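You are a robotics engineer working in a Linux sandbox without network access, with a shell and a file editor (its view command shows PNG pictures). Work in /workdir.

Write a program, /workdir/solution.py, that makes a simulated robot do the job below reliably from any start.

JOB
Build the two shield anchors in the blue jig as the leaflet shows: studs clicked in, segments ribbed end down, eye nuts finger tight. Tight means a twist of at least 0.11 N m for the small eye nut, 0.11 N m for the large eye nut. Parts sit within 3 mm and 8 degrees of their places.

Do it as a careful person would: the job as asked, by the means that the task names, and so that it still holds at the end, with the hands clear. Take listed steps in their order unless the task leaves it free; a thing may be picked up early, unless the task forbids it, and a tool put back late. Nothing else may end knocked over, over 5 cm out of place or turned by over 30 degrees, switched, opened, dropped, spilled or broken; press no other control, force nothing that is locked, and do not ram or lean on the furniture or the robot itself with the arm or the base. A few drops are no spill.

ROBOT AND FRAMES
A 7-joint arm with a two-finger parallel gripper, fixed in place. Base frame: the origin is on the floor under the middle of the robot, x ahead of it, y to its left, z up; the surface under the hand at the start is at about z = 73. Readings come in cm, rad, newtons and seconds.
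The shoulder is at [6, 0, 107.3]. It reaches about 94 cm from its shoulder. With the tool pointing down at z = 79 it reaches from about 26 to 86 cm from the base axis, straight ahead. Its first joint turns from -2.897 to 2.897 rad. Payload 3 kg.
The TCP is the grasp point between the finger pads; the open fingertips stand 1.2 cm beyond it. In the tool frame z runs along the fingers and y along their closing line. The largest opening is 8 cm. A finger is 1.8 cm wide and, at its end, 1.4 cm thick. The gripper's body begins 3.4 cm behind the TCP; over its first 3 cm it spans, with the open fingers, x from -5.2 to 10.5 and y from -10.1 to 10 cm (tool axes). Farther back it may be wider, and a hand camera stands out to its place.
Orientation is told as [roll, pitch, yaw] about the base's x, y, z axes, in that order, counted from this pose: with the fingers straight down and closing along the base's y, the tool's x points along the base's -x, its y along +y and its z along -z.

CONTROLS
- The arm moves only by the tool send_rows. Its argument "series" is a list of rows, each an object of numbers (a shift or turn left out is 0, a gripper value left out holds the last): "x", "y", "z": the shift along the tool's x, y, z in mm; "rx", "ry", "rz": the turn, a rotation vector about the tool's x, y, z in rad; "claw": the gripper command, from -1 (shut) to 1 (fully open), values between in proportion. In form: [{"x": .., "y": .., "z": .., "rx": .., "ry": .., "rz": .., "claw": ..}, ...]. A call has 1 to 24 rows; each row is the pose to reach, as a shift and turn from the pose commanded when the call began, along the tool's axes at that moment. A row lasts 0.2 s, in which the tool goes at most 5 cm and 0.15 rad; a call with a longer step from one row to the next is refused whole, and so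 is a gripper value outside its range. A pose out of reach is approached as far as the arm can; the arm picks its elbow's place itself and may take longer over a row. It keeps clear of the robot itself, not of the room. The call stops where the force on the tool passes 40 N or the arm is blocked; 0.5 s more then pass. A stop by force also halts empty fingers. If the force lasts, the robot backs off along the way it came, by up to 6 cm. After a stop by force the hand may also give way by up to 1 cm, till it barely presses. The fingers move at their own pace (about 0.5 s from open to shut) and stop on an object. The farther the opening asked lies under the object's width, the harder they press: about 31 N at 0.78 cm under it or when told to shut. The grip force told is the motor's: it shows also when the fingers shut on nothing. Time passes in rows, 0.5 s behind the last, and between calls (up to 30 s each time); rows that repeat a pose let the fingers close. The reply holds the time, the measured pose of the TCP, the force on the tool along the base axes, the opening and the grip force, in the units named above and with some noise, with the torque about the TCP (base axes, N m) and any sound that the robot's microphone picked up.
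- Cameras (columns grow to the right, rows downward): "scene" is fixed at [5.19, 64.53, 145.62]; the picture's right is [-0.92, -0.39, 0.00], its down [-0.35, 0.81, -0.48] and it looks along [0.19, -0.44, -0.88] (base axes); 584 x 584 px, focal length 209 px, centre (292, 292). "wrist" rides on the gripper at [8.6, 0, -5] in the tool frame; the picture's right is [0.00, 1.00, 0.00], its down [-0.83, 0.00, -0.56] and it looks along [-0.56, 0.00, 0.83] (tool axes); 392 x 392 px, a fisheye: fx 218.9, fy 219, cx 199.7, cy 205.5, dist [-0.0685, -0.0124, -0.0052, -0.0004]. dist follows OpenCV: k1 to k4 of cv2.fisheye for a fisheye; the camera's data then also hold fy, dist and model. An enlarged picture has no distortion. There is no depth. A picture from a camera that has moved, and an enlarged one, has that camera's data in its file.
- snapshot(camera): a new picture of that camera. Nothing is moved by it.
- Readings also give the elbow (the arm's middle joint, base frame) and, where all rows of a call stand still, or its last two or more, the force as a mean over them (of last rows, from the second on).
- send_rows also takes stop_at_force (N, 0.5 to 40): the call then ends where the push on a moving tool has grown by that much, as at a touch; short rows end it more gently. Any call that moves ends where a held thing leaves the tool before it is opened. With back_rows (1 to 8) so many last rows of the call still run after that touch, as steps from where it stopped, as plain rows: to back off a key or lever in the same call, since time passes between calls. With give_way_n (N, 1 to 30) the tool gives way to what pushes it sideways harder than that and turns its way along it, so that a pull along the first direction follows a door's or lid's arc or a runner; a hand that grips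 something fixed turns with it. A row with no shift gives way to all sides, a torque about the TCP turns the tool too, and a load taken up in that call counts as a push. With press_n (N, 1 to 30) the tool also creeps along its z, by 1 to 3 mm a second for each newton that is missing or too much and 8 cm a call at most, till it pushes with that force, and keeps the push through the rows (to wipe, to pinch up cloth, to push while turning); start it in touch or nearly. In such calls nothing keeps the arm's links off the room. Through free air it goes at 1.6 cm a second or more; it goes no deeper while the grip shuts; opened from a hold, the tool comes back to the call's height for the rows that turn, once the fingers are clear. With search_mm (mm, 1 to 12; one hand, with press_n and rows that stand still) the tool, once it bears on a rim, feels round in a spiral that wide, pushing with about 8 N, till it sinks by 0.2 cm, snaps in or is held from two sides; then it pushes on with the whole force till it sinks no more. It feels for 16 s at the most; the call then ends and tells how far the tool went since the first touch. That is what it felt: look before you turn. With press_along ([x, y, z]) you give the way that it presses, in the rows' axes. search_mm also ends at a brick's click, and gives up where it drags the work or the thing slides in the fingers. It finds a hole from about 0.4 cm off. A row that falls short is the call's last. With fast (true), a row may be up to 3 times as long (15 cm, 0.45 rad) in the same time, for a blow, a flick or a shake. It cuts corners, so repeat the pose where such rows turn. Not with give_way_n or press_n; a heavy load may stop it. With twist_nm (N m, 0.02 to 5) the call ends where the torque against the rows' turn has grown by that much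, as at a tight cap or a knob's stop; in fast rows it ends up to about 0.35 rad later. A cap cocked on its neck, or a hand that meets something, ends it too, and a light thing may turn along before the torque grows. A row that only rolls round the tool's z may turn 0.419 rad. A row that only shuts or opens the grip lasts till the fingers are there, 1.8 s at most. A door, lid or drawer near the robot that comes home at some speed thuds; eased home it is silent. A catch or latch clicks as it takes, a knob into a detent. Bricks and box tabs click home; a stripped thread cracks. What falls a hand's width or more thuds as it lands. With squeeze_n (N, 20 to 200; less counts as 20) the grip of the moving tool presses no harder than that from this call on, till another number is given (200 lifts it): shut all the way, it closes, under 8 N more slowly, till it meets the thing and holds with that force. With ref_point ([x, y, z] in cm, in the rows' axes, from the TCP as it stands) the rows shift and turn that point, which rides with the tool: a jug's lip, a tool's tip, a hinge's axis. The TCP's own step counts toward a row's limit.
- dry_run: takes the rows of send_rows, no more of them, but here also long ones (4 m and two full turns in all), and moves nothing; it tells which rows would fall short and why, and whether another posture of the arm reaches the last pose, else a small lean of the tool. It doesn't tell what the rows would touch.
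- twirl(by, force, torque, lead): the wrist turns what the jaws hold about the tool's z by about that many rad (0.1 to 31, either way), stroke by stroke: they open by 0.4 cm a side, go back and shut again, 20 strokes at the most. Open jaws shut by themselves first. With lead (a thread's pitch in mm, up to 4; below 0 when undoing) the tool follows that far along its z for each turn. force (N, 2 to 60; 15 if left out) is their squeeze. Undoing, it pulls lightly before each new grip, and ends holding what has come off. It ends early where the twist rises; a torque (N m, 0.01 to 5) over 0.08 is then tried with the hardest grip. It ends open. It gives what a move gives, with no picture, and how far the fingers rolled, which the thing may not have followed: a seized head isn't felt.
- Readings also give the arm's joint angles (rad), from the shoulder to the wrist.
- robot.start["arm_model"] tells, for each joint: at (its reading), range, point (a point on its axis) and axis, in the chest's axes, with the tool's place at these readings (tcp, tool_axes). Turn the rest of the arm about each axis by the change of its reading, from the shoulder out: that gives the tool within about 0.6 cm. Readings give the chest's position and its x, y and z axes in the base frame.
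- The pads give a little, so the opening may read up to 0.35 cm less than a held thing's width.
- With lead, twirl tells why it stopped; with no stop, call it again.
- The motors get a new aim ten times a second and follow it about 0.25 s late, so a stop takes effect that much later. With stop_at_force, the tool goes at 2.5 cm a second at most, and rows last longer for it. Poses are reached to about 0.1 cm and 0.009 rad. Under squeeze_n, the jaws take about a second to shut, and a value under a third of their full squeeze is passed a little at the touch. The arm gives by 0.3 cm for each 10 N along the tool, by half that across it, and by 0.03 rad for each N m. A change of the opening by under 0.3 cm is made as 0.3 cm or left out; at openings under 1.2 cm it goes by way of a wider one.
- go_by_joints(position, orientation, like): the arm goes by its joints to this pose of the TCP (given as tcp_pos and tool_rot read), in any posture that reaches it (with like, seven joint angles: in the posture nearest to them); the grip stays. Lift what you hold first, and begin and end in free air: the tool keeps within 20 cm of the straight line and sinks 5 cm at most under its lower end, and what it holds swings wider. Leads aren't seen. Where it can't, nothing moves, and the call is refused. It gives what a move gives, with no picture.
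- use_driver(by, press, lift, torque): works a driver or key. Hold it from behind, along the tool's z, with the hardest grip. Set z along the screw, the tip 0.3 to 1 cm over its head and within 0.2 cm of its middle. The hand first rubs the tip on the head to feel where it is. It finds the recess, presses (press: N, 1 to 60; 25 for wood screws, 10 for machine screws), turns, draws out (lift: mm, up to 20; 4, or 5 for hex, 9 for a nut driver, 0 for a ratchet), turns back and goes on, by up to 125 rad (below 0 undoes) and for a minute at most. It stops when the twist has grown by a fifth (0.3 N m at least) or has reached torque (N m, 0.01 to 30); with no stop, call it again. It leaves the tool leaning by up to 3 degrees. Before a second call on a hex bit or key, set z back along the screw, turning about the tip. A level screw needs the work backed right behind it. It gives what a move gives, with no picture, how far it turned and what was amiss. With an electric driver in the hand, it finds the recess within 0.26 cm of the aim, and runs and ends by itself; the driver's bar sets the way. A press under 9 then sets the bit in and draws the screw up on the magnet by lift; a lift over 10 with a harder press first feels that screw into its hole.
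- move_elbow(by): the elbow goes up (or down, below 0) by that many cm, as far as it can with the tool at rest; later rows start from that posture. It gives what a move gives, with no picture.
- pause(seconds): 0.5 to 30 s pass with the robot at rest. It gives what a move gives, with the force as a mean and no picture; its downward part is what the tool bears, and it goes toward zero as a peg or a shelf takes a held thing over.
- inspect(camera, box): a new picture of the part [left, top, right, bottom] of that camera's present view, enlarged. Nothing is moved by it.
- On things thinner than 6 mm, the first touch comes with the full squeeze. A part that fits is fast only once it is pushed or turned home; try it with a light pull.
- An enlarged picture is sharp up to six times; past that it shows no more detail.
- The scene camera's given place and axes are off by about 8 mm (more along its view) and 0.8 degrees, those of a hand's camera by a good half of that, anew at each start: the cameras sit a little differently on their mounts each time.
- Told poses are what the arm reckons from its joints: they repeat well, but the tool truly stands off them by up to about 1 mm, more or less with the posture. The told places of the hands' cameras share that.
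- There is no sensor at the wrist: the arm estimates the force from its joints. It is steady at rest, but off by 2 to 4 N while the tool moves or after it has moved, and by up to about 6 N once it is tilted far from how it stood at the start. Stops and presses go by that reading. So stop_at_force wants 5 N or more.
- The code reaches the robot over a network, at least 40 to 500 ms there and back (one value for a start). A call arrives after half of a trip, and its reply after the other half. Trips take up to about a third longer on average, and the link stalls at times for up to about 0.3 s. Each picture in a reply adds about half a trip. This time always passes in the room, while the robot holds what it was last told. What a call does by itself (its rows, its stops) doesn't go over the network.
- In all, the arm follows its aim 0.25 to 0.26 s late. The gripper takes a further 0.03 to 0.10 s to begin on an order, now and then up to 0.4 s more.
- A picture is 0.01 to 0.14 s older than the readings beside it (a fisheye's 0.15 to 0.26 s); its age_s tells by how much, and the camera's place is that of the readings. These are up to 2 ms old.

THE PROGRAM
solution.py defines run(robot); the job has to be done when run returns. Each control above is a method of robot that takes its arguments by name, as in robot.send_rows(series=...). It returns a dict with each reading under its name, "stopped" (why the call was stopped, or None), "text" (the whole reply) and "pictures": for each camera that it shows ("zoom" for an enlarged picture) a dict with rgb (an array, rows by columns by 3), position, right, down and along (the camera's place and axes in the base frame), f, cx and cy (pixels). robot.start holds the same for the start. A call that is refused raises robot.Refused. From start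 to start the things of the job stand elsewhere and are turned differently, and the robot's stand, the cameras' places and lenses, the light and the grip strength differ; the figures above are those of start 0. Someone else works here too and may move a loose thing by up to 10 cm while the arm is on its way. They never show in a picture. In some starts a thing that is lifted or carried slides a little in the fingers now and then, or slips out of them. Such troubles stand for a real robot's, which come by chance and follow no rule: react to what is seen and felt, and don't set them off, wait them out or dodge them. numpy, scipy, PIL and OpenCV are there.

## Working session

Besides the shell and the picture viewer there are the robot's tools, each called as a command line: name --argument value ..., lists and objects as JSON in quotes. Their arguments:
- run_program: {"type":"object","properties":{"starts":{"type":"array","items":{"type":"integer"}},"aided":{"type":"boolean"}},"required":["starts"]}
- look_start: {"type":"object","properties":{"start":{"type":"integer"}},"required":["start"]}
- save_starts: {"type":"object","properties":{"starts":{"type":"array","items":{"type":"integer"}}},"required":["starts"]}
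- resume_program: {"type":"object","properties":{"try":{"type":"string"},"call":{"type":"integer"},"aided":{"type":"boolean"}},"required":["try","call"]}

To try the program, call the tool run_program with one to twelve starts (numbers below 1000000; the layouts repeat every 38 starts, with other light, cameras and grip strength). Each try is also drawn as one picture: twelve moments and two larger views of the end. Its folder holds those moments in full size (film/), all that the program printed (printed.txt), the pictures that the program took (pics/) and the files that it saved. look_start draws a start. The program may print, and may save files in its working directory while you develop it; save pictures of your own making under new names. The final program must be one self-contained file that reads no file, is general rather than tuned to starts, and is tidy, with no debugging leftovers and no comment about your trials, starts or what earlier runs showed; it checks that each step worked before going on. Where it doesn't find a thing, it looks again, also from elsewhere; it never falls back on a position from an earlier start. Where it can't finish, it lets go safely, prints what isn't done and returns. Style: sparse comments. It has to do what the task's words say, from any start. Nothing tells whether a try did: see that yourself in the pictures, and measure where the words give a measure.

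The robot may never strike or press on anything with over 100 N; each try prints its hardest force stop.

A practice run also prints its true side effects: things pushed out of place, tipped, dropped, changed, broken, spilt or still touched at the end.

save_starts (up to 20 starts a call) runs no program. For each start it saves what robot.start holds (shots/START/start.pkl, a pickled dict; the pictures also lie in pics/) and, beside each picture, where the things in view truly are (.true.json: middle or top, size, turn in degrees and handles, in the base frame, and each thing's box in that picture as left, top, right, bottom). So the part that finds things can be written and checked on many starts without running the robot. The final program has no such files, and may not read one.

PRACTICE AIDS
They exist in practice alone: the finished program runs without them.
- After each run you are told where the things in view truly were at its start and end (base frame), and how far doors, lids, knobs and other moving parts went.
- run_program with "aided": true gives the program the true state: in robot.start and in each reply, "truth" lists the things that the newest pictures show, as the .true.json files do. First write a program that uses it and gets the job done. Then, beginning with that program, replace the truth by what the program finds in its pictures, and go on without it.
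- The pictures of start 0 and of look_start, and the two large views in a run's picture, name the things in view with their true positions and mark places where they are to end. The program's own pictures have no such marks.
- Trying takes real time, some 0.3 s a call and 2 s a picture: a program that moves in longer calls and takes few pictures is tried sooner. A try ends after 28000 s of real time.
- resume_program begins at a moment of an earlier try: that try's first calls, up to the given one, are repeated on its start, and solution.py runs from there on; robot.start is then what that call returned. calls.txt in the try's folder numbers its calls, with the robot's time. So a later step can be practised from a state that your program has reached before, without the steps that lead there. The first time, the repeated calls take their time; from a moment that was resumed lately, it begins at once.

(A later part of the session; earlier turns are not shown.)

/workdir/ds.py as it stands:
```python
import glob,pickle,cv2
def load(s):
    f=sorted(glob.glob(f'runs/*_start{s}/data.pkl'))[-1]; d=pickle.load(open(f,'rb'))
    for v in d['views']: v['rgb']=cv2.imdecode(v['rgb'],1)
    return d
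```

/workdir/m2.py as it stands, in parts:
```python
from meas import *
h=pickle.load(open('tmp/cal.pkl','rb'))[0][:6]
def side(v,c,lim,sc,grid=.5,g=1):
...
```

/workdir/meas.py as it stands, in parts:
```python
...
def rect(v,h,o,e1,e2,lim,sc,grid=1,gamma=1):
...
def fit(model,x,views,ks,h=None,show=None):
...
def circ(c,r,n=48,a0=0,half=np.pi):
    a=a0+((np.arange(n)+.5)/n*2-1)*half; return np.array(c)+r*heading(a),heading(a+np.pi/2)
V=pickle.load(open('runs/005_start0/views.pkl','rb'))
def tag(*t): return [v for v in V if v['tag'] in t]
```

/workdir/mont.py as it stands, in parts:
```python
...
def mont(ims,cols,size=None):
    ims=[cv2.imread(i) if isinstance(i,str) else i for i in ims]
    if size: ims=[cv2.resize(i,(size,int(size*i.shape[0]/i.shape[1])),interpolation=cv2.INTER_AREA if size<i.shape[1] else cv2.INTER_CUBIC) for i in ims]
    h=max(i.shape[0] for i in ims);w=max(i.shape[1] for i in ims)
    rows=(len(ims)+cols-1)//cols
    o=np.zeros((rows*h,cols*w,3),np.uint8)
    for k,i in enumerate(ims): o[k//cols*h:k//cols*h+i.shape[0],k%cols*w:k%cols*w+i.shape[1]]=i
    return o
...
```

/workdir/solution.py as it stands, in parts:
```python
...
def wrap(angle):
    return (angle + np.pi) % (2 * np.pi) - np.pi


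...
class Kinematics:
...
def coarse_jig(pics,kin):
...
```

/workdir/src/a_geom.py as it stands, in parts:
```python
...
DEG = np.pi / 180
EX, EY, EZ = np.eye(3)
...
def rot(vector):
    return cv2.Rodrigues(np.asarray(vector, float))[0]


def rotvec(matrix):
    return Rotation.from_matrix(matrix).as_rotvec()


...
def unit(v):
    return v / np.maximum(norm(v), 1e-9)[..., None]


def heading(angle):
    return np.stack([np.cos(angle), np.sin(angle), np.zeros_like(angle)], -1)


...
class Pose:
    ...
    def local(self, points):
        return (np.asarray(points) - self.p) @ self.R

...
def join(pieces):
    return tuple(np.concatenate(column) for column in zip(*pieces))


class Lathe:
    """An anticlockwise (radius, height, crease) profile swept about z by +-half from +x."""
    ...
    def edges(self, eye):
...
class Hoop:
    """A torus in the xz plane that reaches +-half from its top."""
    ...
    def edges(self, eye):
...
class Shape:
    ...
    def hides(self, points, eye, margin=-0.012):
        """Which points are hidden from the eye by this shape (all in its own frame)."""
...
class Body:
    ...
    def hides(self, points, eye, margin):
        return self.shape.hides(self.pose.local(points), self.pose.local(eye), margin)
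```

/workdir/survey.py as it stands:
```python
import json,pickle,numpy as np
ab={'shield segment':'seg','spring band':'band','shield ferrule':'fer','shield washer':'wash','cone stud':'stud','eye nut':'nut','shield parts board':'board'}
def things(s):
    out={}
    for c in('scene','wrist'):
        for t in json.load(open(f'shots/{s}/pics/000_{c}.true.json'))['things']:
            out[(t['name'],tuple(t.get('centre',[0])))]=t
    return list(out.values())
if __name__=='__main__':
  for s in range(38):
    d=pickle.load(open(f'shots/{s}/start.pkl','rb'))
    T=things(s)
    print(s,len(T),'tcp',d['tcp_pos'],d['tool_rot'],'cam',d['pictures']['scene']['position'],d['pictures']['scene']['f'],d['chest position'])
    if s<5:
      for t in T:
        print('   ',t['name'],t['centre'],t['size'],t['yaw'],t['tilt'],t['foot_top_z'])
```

View /workdir/tmp/a.png

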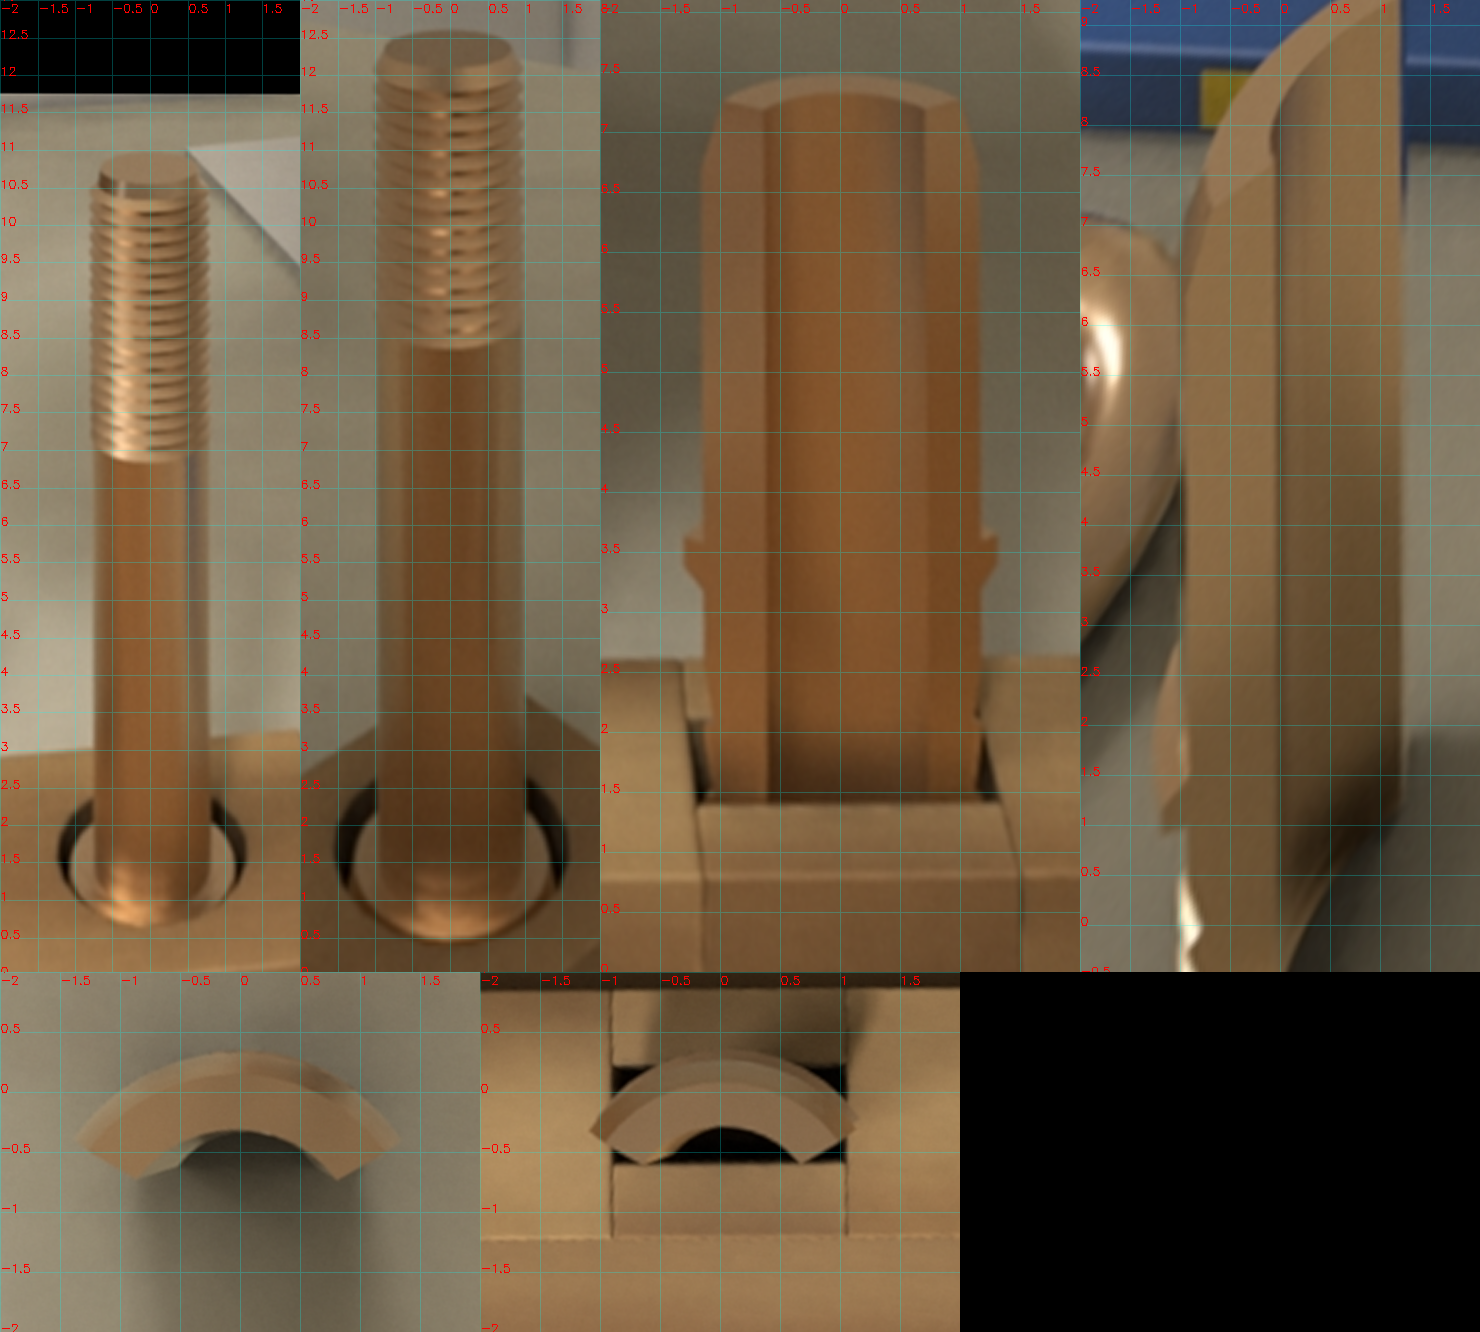

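```bash
cd /workdir; cat > m3.py <<'E'
from m2 import *
from ds import load
def seg(ri,ro,rt,rr,L,zt,zr,half):
    return Shape('s',[Lathe([(ri,0,1),(ro,0,1),(ro,zr-.4,0),(rr,zr-.2,0),(rr,zr,1),(ro,zr,0),(ro,L-zt,0),(rt,L,1),(ri,L,1)],half)])
def ln(a,b,n): return np.linspace(a,b,n+2)[1:-1],np.tile(unit(np.array(b)-a),(n,1))
def segm(L):
  def m(x,v,eye,nv):
    B=Pose(x[:3],rot(x[3]*EZ)); ri,ro,rt,rr,zt,zr,half=x[4:11]
    pcs=[circ(L*EZ,ri,24,0,half),circ(L*EZ,rt,24,0,half),circ((L-zt)*EZ,ro,24,0,half),circ(zr*EZ,rr,24,0,half),circ(0*EZ,ro,12,0,half)]
    for s in(-1,1):
        u=heading(s*half); f=lambda r,z:r*u+z*EZ
        pcs+=[ln(f(ri,2),f(ri,L),20),ln(f(ro,zr),f(ro,L-zt),15),ln(f(ri,L),f(rt,L),6),ln(f(rt,L),f(ro,L-zt),6),ln(f(ro,zr),f(rr,zr),3)]
    P,T=join(pcs)
    return B(P),T@B.R.T,nv and ~seg(ri,ro,rt,rr,L,zt,zr,half).hides(P,B.local(eye))
  return m
print('segL',fit(segm(8.6),[37.47,37.67,73,183*DEG,1.05,1.7,1.53,1.9,.6,4,53*DEG],[V[i] for i in(41,45,46,47,48,49)],[8,5,3,2],h,'tmp/1.png'))
print('segS',fit(segm(7.4),[3.87,50.37,73.85,88*DEG,.85,1.4,1.22,1.6,.6,3.7,53*DEG],tag('segS','segStop'),[8,5,3,2],h,'tmp/2.png'))
def nutm(x,v,eye,nv):
    B=Pose(x[:3],rot(x[3:6])); rc,hc,rh,R,t,zc=x[6:12]; e=B.local(eye)
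    H=Hoop(R,t,zc,2.3); H.spine=lambda s:(lambda o:(R*o+zc*EZ,o))(np.stack([np.sin(np.linspace(-2.3,2.3,50)),np.zeros(50),np.cos(np.linspace(-2.3,2.3,50))],-1))
    ph=np.arctan2(e[1],e[0]);a=np.arccos(min(1,rc/np.hypot(*e[:2])))
    P,T=join([H.edges(e),circ(0*EZ,rc),circ(0*EZ,rh),circ(hc*EZ,rc),circ(hc*EZ,rh)]+[ln(rc*heading(ph+s*a),rc*heading(ph+s*a)+hc*EZ,8) for s in(-1,1)])
    return B(P),T@B.R.T,nv and ~Shape('n',[H,Lathe([(rh,0,1),(rc,0,1),(rc,hc,1),(rh,hc,1)])]).hides(P,e)
def nutfit(c,yaw,tilt,H,dims,vs,o):
    R=rot(yaw*DEG*EZ)@rot(tilt*DEG*EX); x=fit(nutm,[*(c-R[:,2]*H/2),*rotvec(R),*dims],vs,[16,12,8,5,3,2],h,o); R=rot(x[3:6]); print(x[6:],x[:3]+R[:,2]*H/2,R[2])
nutfit([29.7,39.6,74.2],97,106,6,[1.75,1.4,.85,2.45,.7,2.85],[V[i] for i in range(34,40)],'tmp/3.png')
nutfit([71.2,29.9,74.7],-17,110,7.5,[2.2,1.8,1.05,3.05,.85,3.6],tag('nutL'),'tmp/4.png')
cv2.imwrite('tmp/a.png',np.vstack([cv2.imread(f'tmp/{i}.png')[:392] for i in range(1,5)]))
E
python3 m3.py
```

```text
median px 0.742515137114471
segL [37.513 37.623 72.997  3.188  1.099  1.766  1.57   1.929  0.406  3.616  0.921]
median px 0.6295783768908273
segS [ 3.874 50.419 73.877  1.536  0.811  1.411  1.171  1.545  0.621  3.642  0.958]
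median px 0.6606979078505842
[1.77  1.19  0.792 2.313 0.642 2.794] [29.776 39.614 74.138] [-0.001  0.964 -0.265]
median px 0.626672376924537
[2.214 1.542 1.019 2.887 0.797 3.55 ] [71.281 29.867 74.653] [-0.007  0.943 -0.334]
```

View /workdir/tmp/a.png

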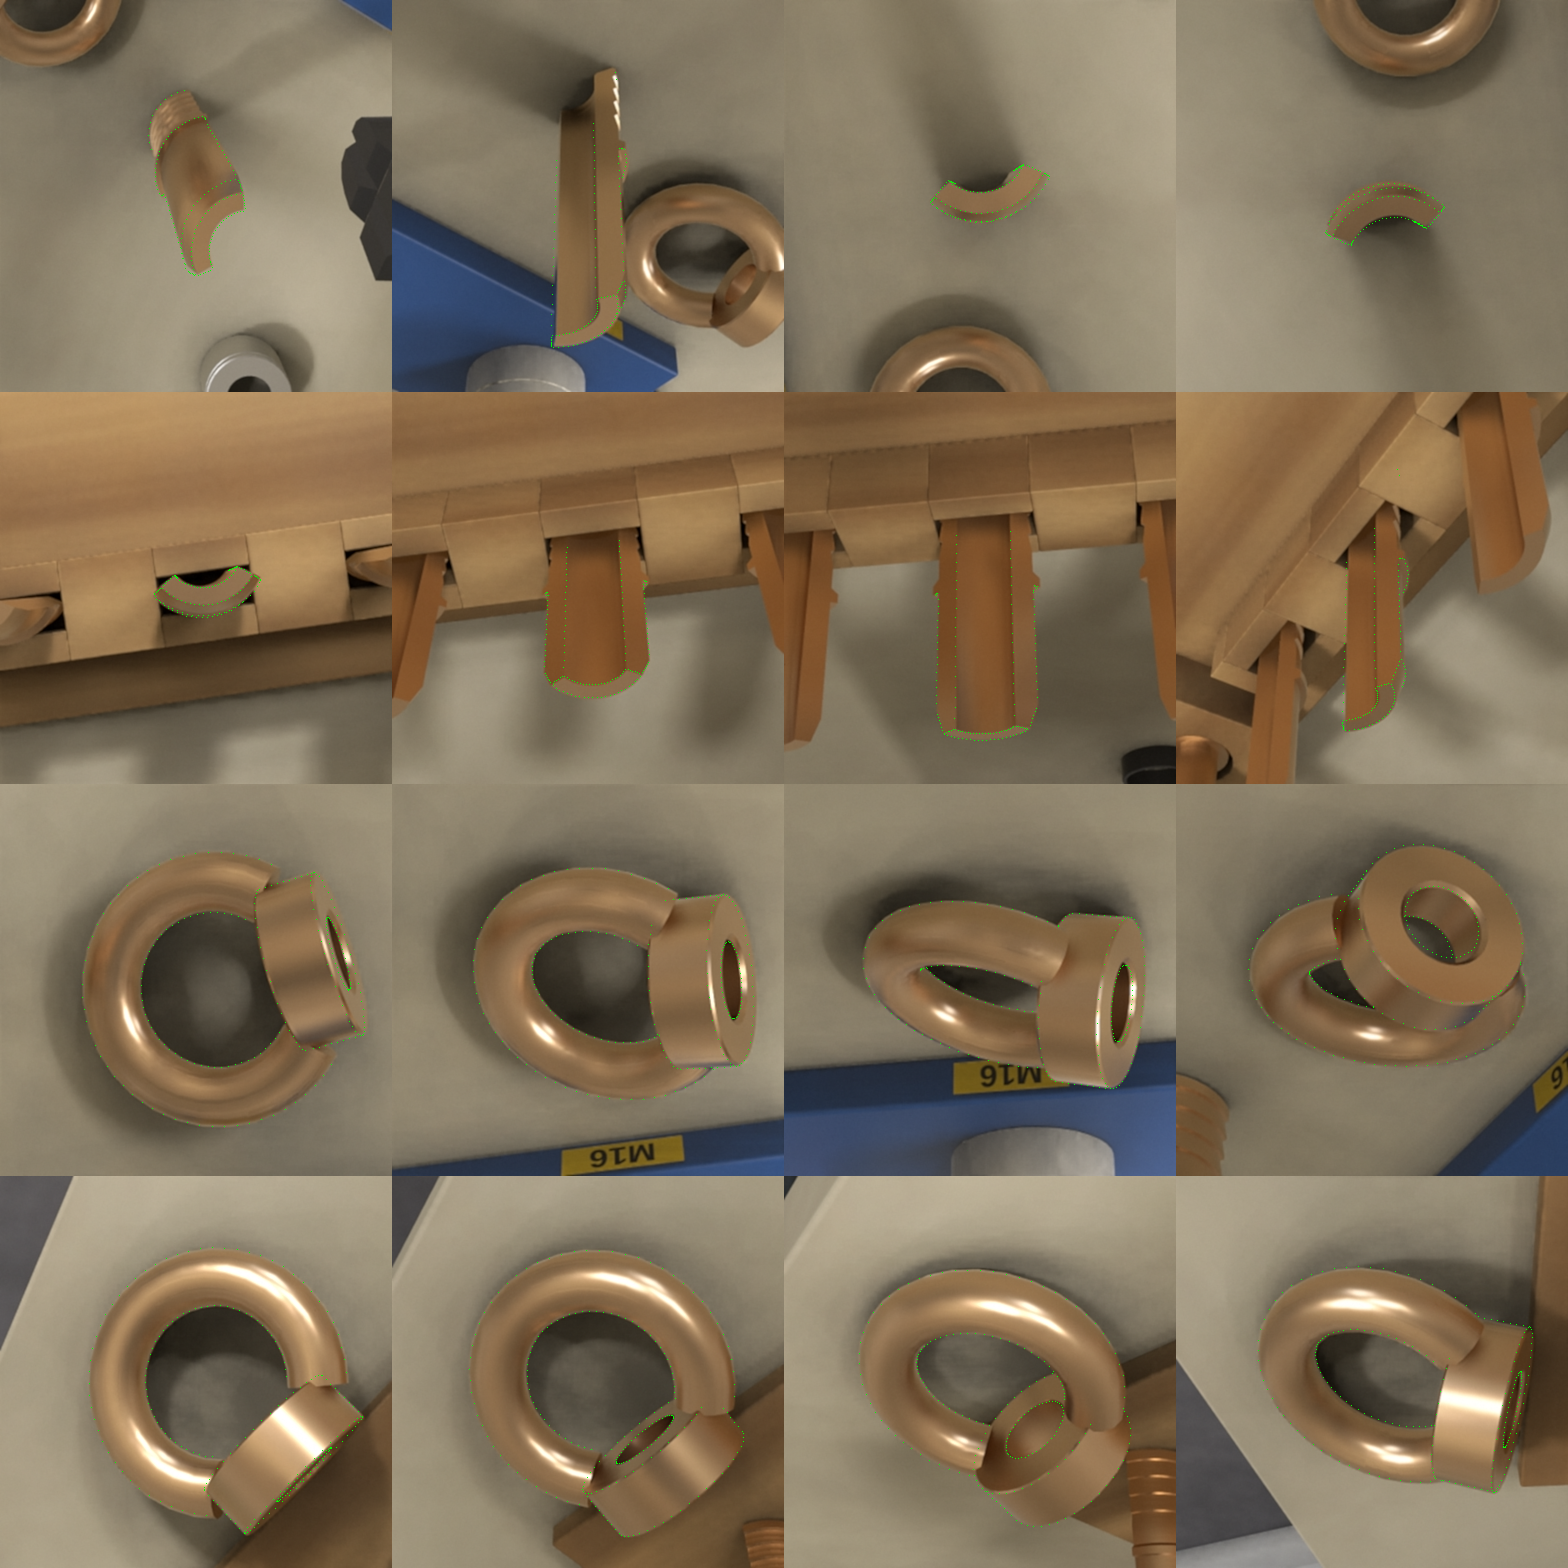

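```bash
cd /workdir; cat > m4.py <<'E'
from m2 import *
from ds import load
from survey import things
import solution as S
X=pickle.load(open('tmp/cal.pkl','rb'))
for s in (29,33):
    T={t['name']:t for t in things(s)}; b=T['large shield parts board']; B=Pose(b['centre'],rot(b['yaw']*DEG*EZ))
    print([(t['name'],B.local(t['centre']).round(2)) for t in things(s) if t['yaw']==b['yaw']])
rows=[];JJ={}
for s in range(38):
    d=pickle.load(open(f'shots/{s}/start.pkl','rb')); J,_,y=S.coarse_jig([d['pictures']['wrist']],S.Kinematics(d)); y=round(y/DEG/45)*45; J=Pose(J.p,rot(y*DEG*EZ)); JJ[s]=(J.p,J.R)
    for t in things(s): rows.append((t['name'],*J.local(t['centre'])[:2],wrap((t['yaw']-y)*DEG)/DEG))
    rows.append(('robot',*J.local([6,0,0])[:2],0))
pickle.dump(JJ,open('tmp/JJ.pkl','wb'))
for n in sorted({r[0] for r in rows}):
    a=np.array([r[1:] for r in rows if r[0]==n]); print(n,a.min(0).round(),a.max(0).round())
ims=[]
for t,c,y,k in(('boardS',[14.93,50.98],-2,0),('boardL',[79.65,51.57],-16,0)):
    for z in(73.9,75.7): ims.append(rect(tag(t)[k],h,[*c,z],heading(y*DEG),heading((y+90)*DEG),(-23,5,-21,5),17,2))
top=np.hstack(ims); ims=[]
for s in (0,1,2,8):
    d=load(s); J=Pose([*X[s][6:8],73],rot(X[s][11]*EZ)); acc=0;w=0
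    for v in d['views']:
        if v['tag'] in('survey','leaf'):
            im=rect(v,X[s],J.p,J.R[:,0],J.R[:,1],(-70,66,-30,50),7,0).astype('f4'); m=cv2.erode((im.max(2)>0).astype('u1'),None)[...,None]*(v['f']/300)**4; acc=acc+im*m; w=w+m
    im=(acc/(w+1e-6)).astype('u1')
    for g in range(-70,70,10): cv2.putText(im,'|%d'%g,((g+70)*7,12),0,.4,(0,0,255));cv2.putText(im,'_%d'%g,(0,(50-g)*7),0,.4,(0,0,255))
    ims.append(im)
b=mont(ims,2); cv2.imwrite('tmp/a.png',np.vstack([top[:,:1900],b[:,:1900]]))
E
python3 m4.py
```

```text
[('large shield segment', array([-3.46,  8.13,  3.9 ])), ('large shield segment', array([1.56, 8.06, 3.9 ])), ('large shield washer', array([ 7.07, -0.  ,  0.5 ])), ('large cone stud', array([7.57, 7.99, 5.8 ])), ('large shield parts board', array([0., 0., 0.]))]
[('large shield washer', array([ 6.92, -0.04,  0.5 ])), ('large cone stud', array([7.54, 7.94, 5.8 ])), ('large shield parts board', array([0., 0., 0.]))]
large cone stud [ 31.  -3. -25.] [43. 16. 16.]
large eye nut [   2.  -20. -180.] [ 49.  23. 177.]
large shield ferrule [  -2.  -20. -159.] [ 48.  19. 178.]
large shield parts board [25. -4.  0.] [29. -0.  8.]
large shield segment [ -16.  -20. -179.] [ 48.  21. 173.]
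large shield washer [ 30. -11. -25.] [40.  8. 16.]
large spring band [ -10.  -19. -167.] [ 46.  18. 172.]
robot [-31. -64.   0.] [ 19. -47.   0.]
small cone stud [-24.  -1.  -9.] [-15.  14.  21.]
small eye nut [ -27.  -20. -177.] [  3.  17. 179.]
small shield ferrule [ -42.  -20. -175.] [  7.  17. 171.]
small shield segment [-40.  -4.  -9.] [-21.  16.  21.]
small shield washer [-24.  -9.  -9.] [-17.   6.  21.]
small spring band [ -40.  -19. -173.] [ -3.  26. 179.]
```

View /workdir/tmp/a.png

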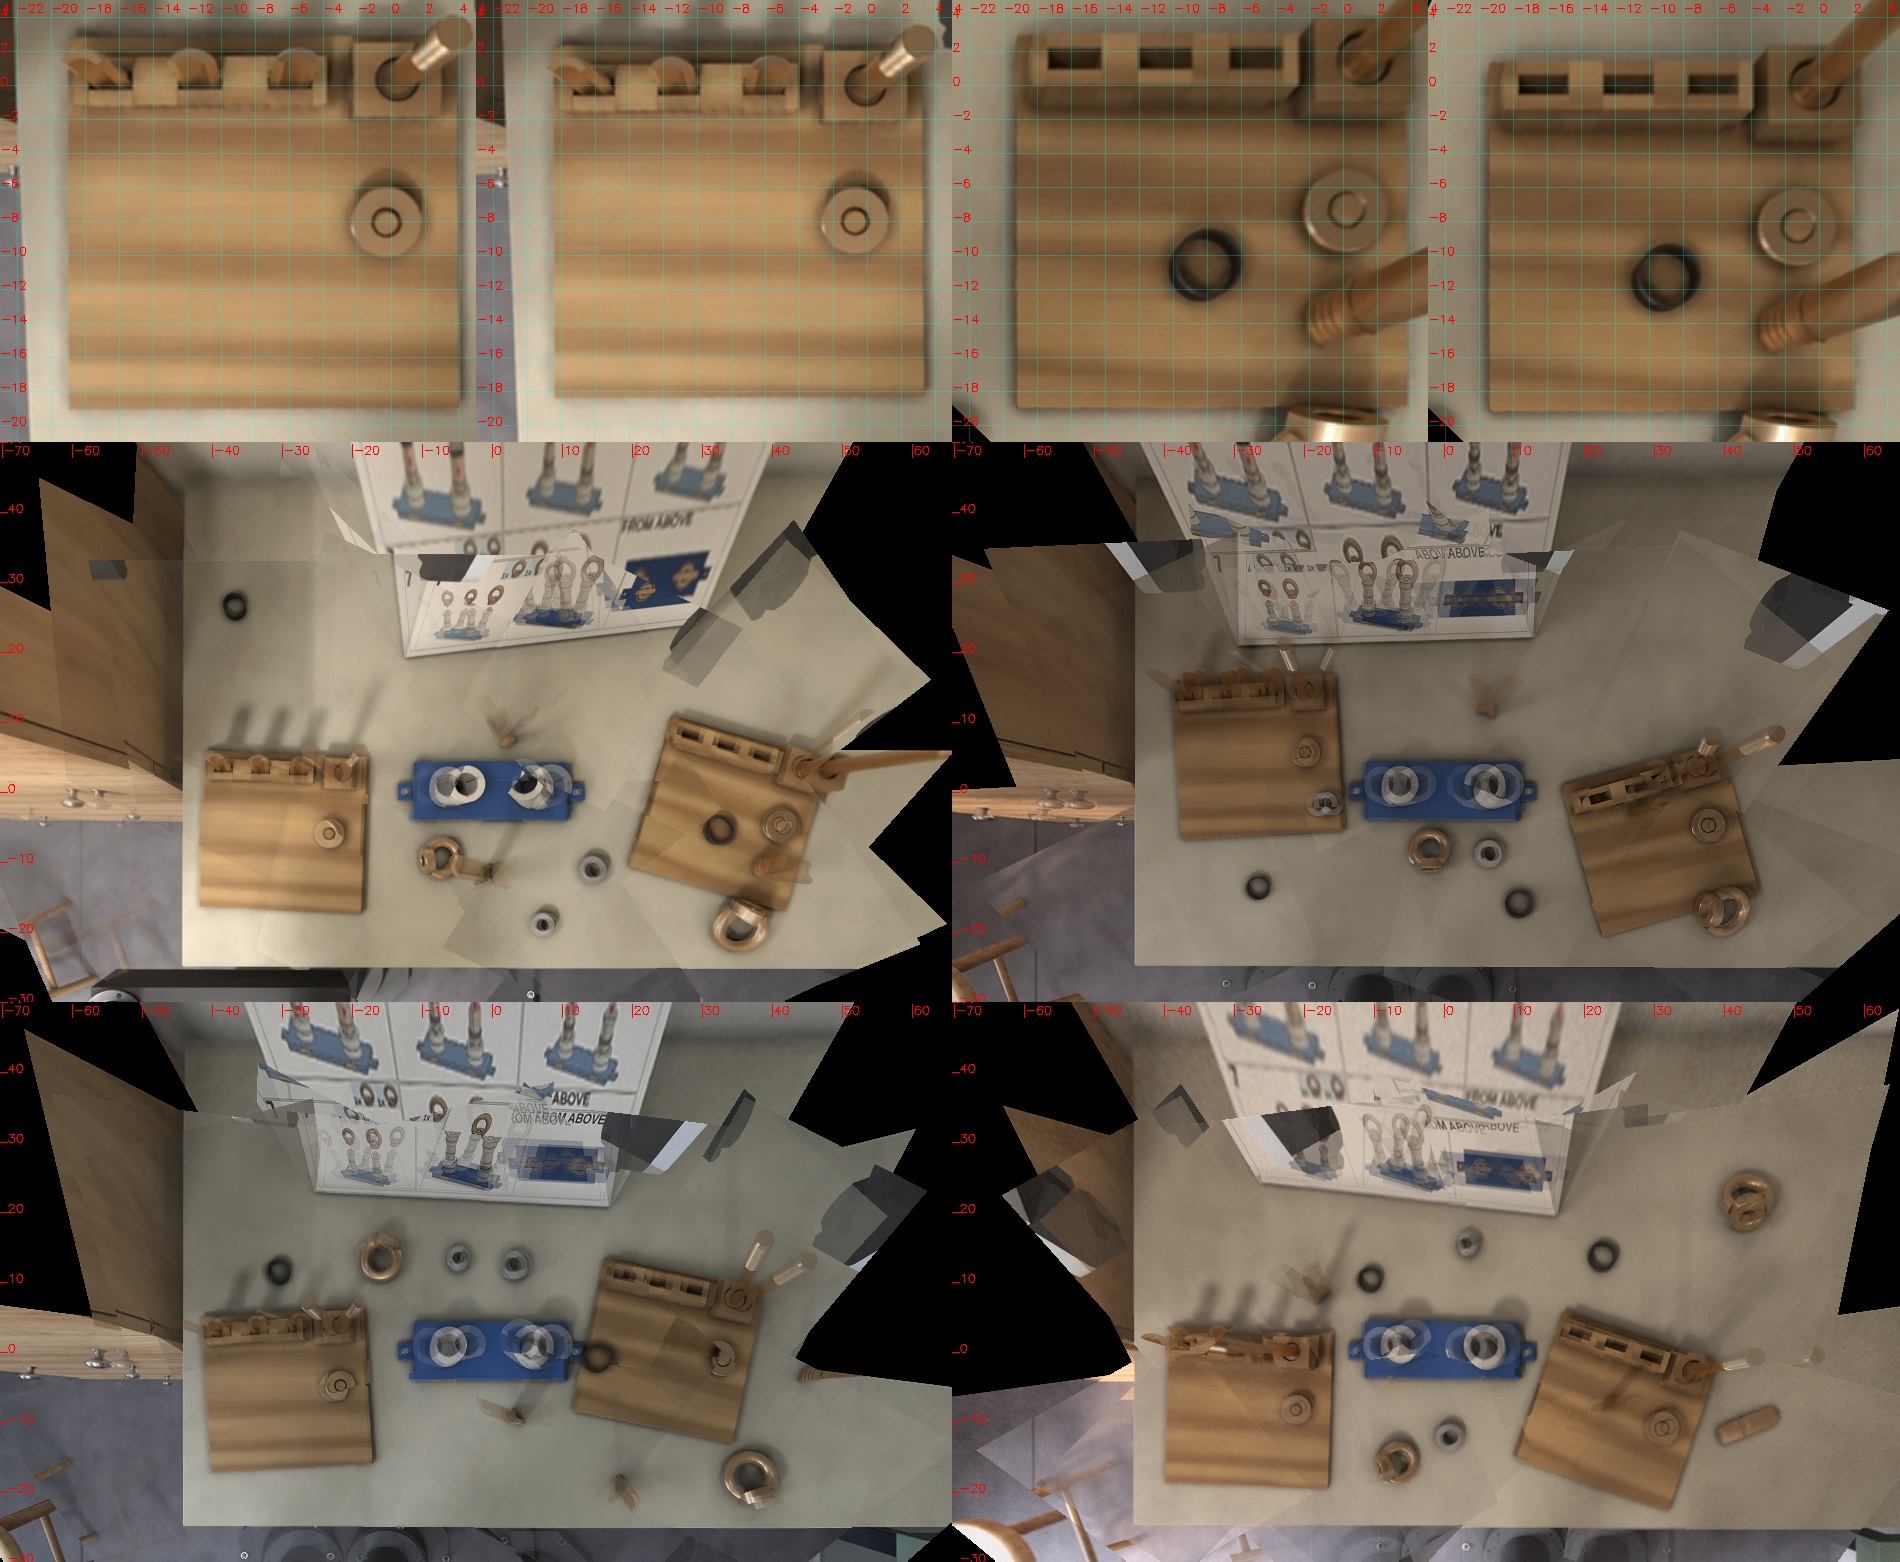

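```bash
cd /workdir; cat > m5.py <<'E'
from m2 import *
from ds import load
X=pickle.load(open('tmp/cal.pkl','rb'))
s=1; d=load(s); J=Pose([*X[s][6:8],73],rot(X[s][11]*EZ)); v=[v for v in d['views'] if v['tag']=='leaf'][0]
ims=[rect(v,X[s],J([-8.3,21.3,0]),J.R@heading(1.5*DEG),J.R@rot(1.5*DEG*EZ)@[0,np.sin(a*DEG),np.cos(a*DEG)],(-25,25,-3,42),10,5) for a in(15,20,25)]
JJ=pickle.load(open('tmp/JJ.pkl','rb'))
for s in (6,10,24):
    v=pickle.load(open(f'shots/{s}/start.pkl','rb'))['pictures']['scene']; J=Pose(*JJ[s])
    ims.append(rect(v,np.zeros(6),J([-47,0,-73]),J.R[:,1],EZ,(-30,60,60,141),5.55,10))
cv2.imwrite('tmp/a.png',mont(ims,3))
E
python3 m5.py
```

```text
(no output)
```

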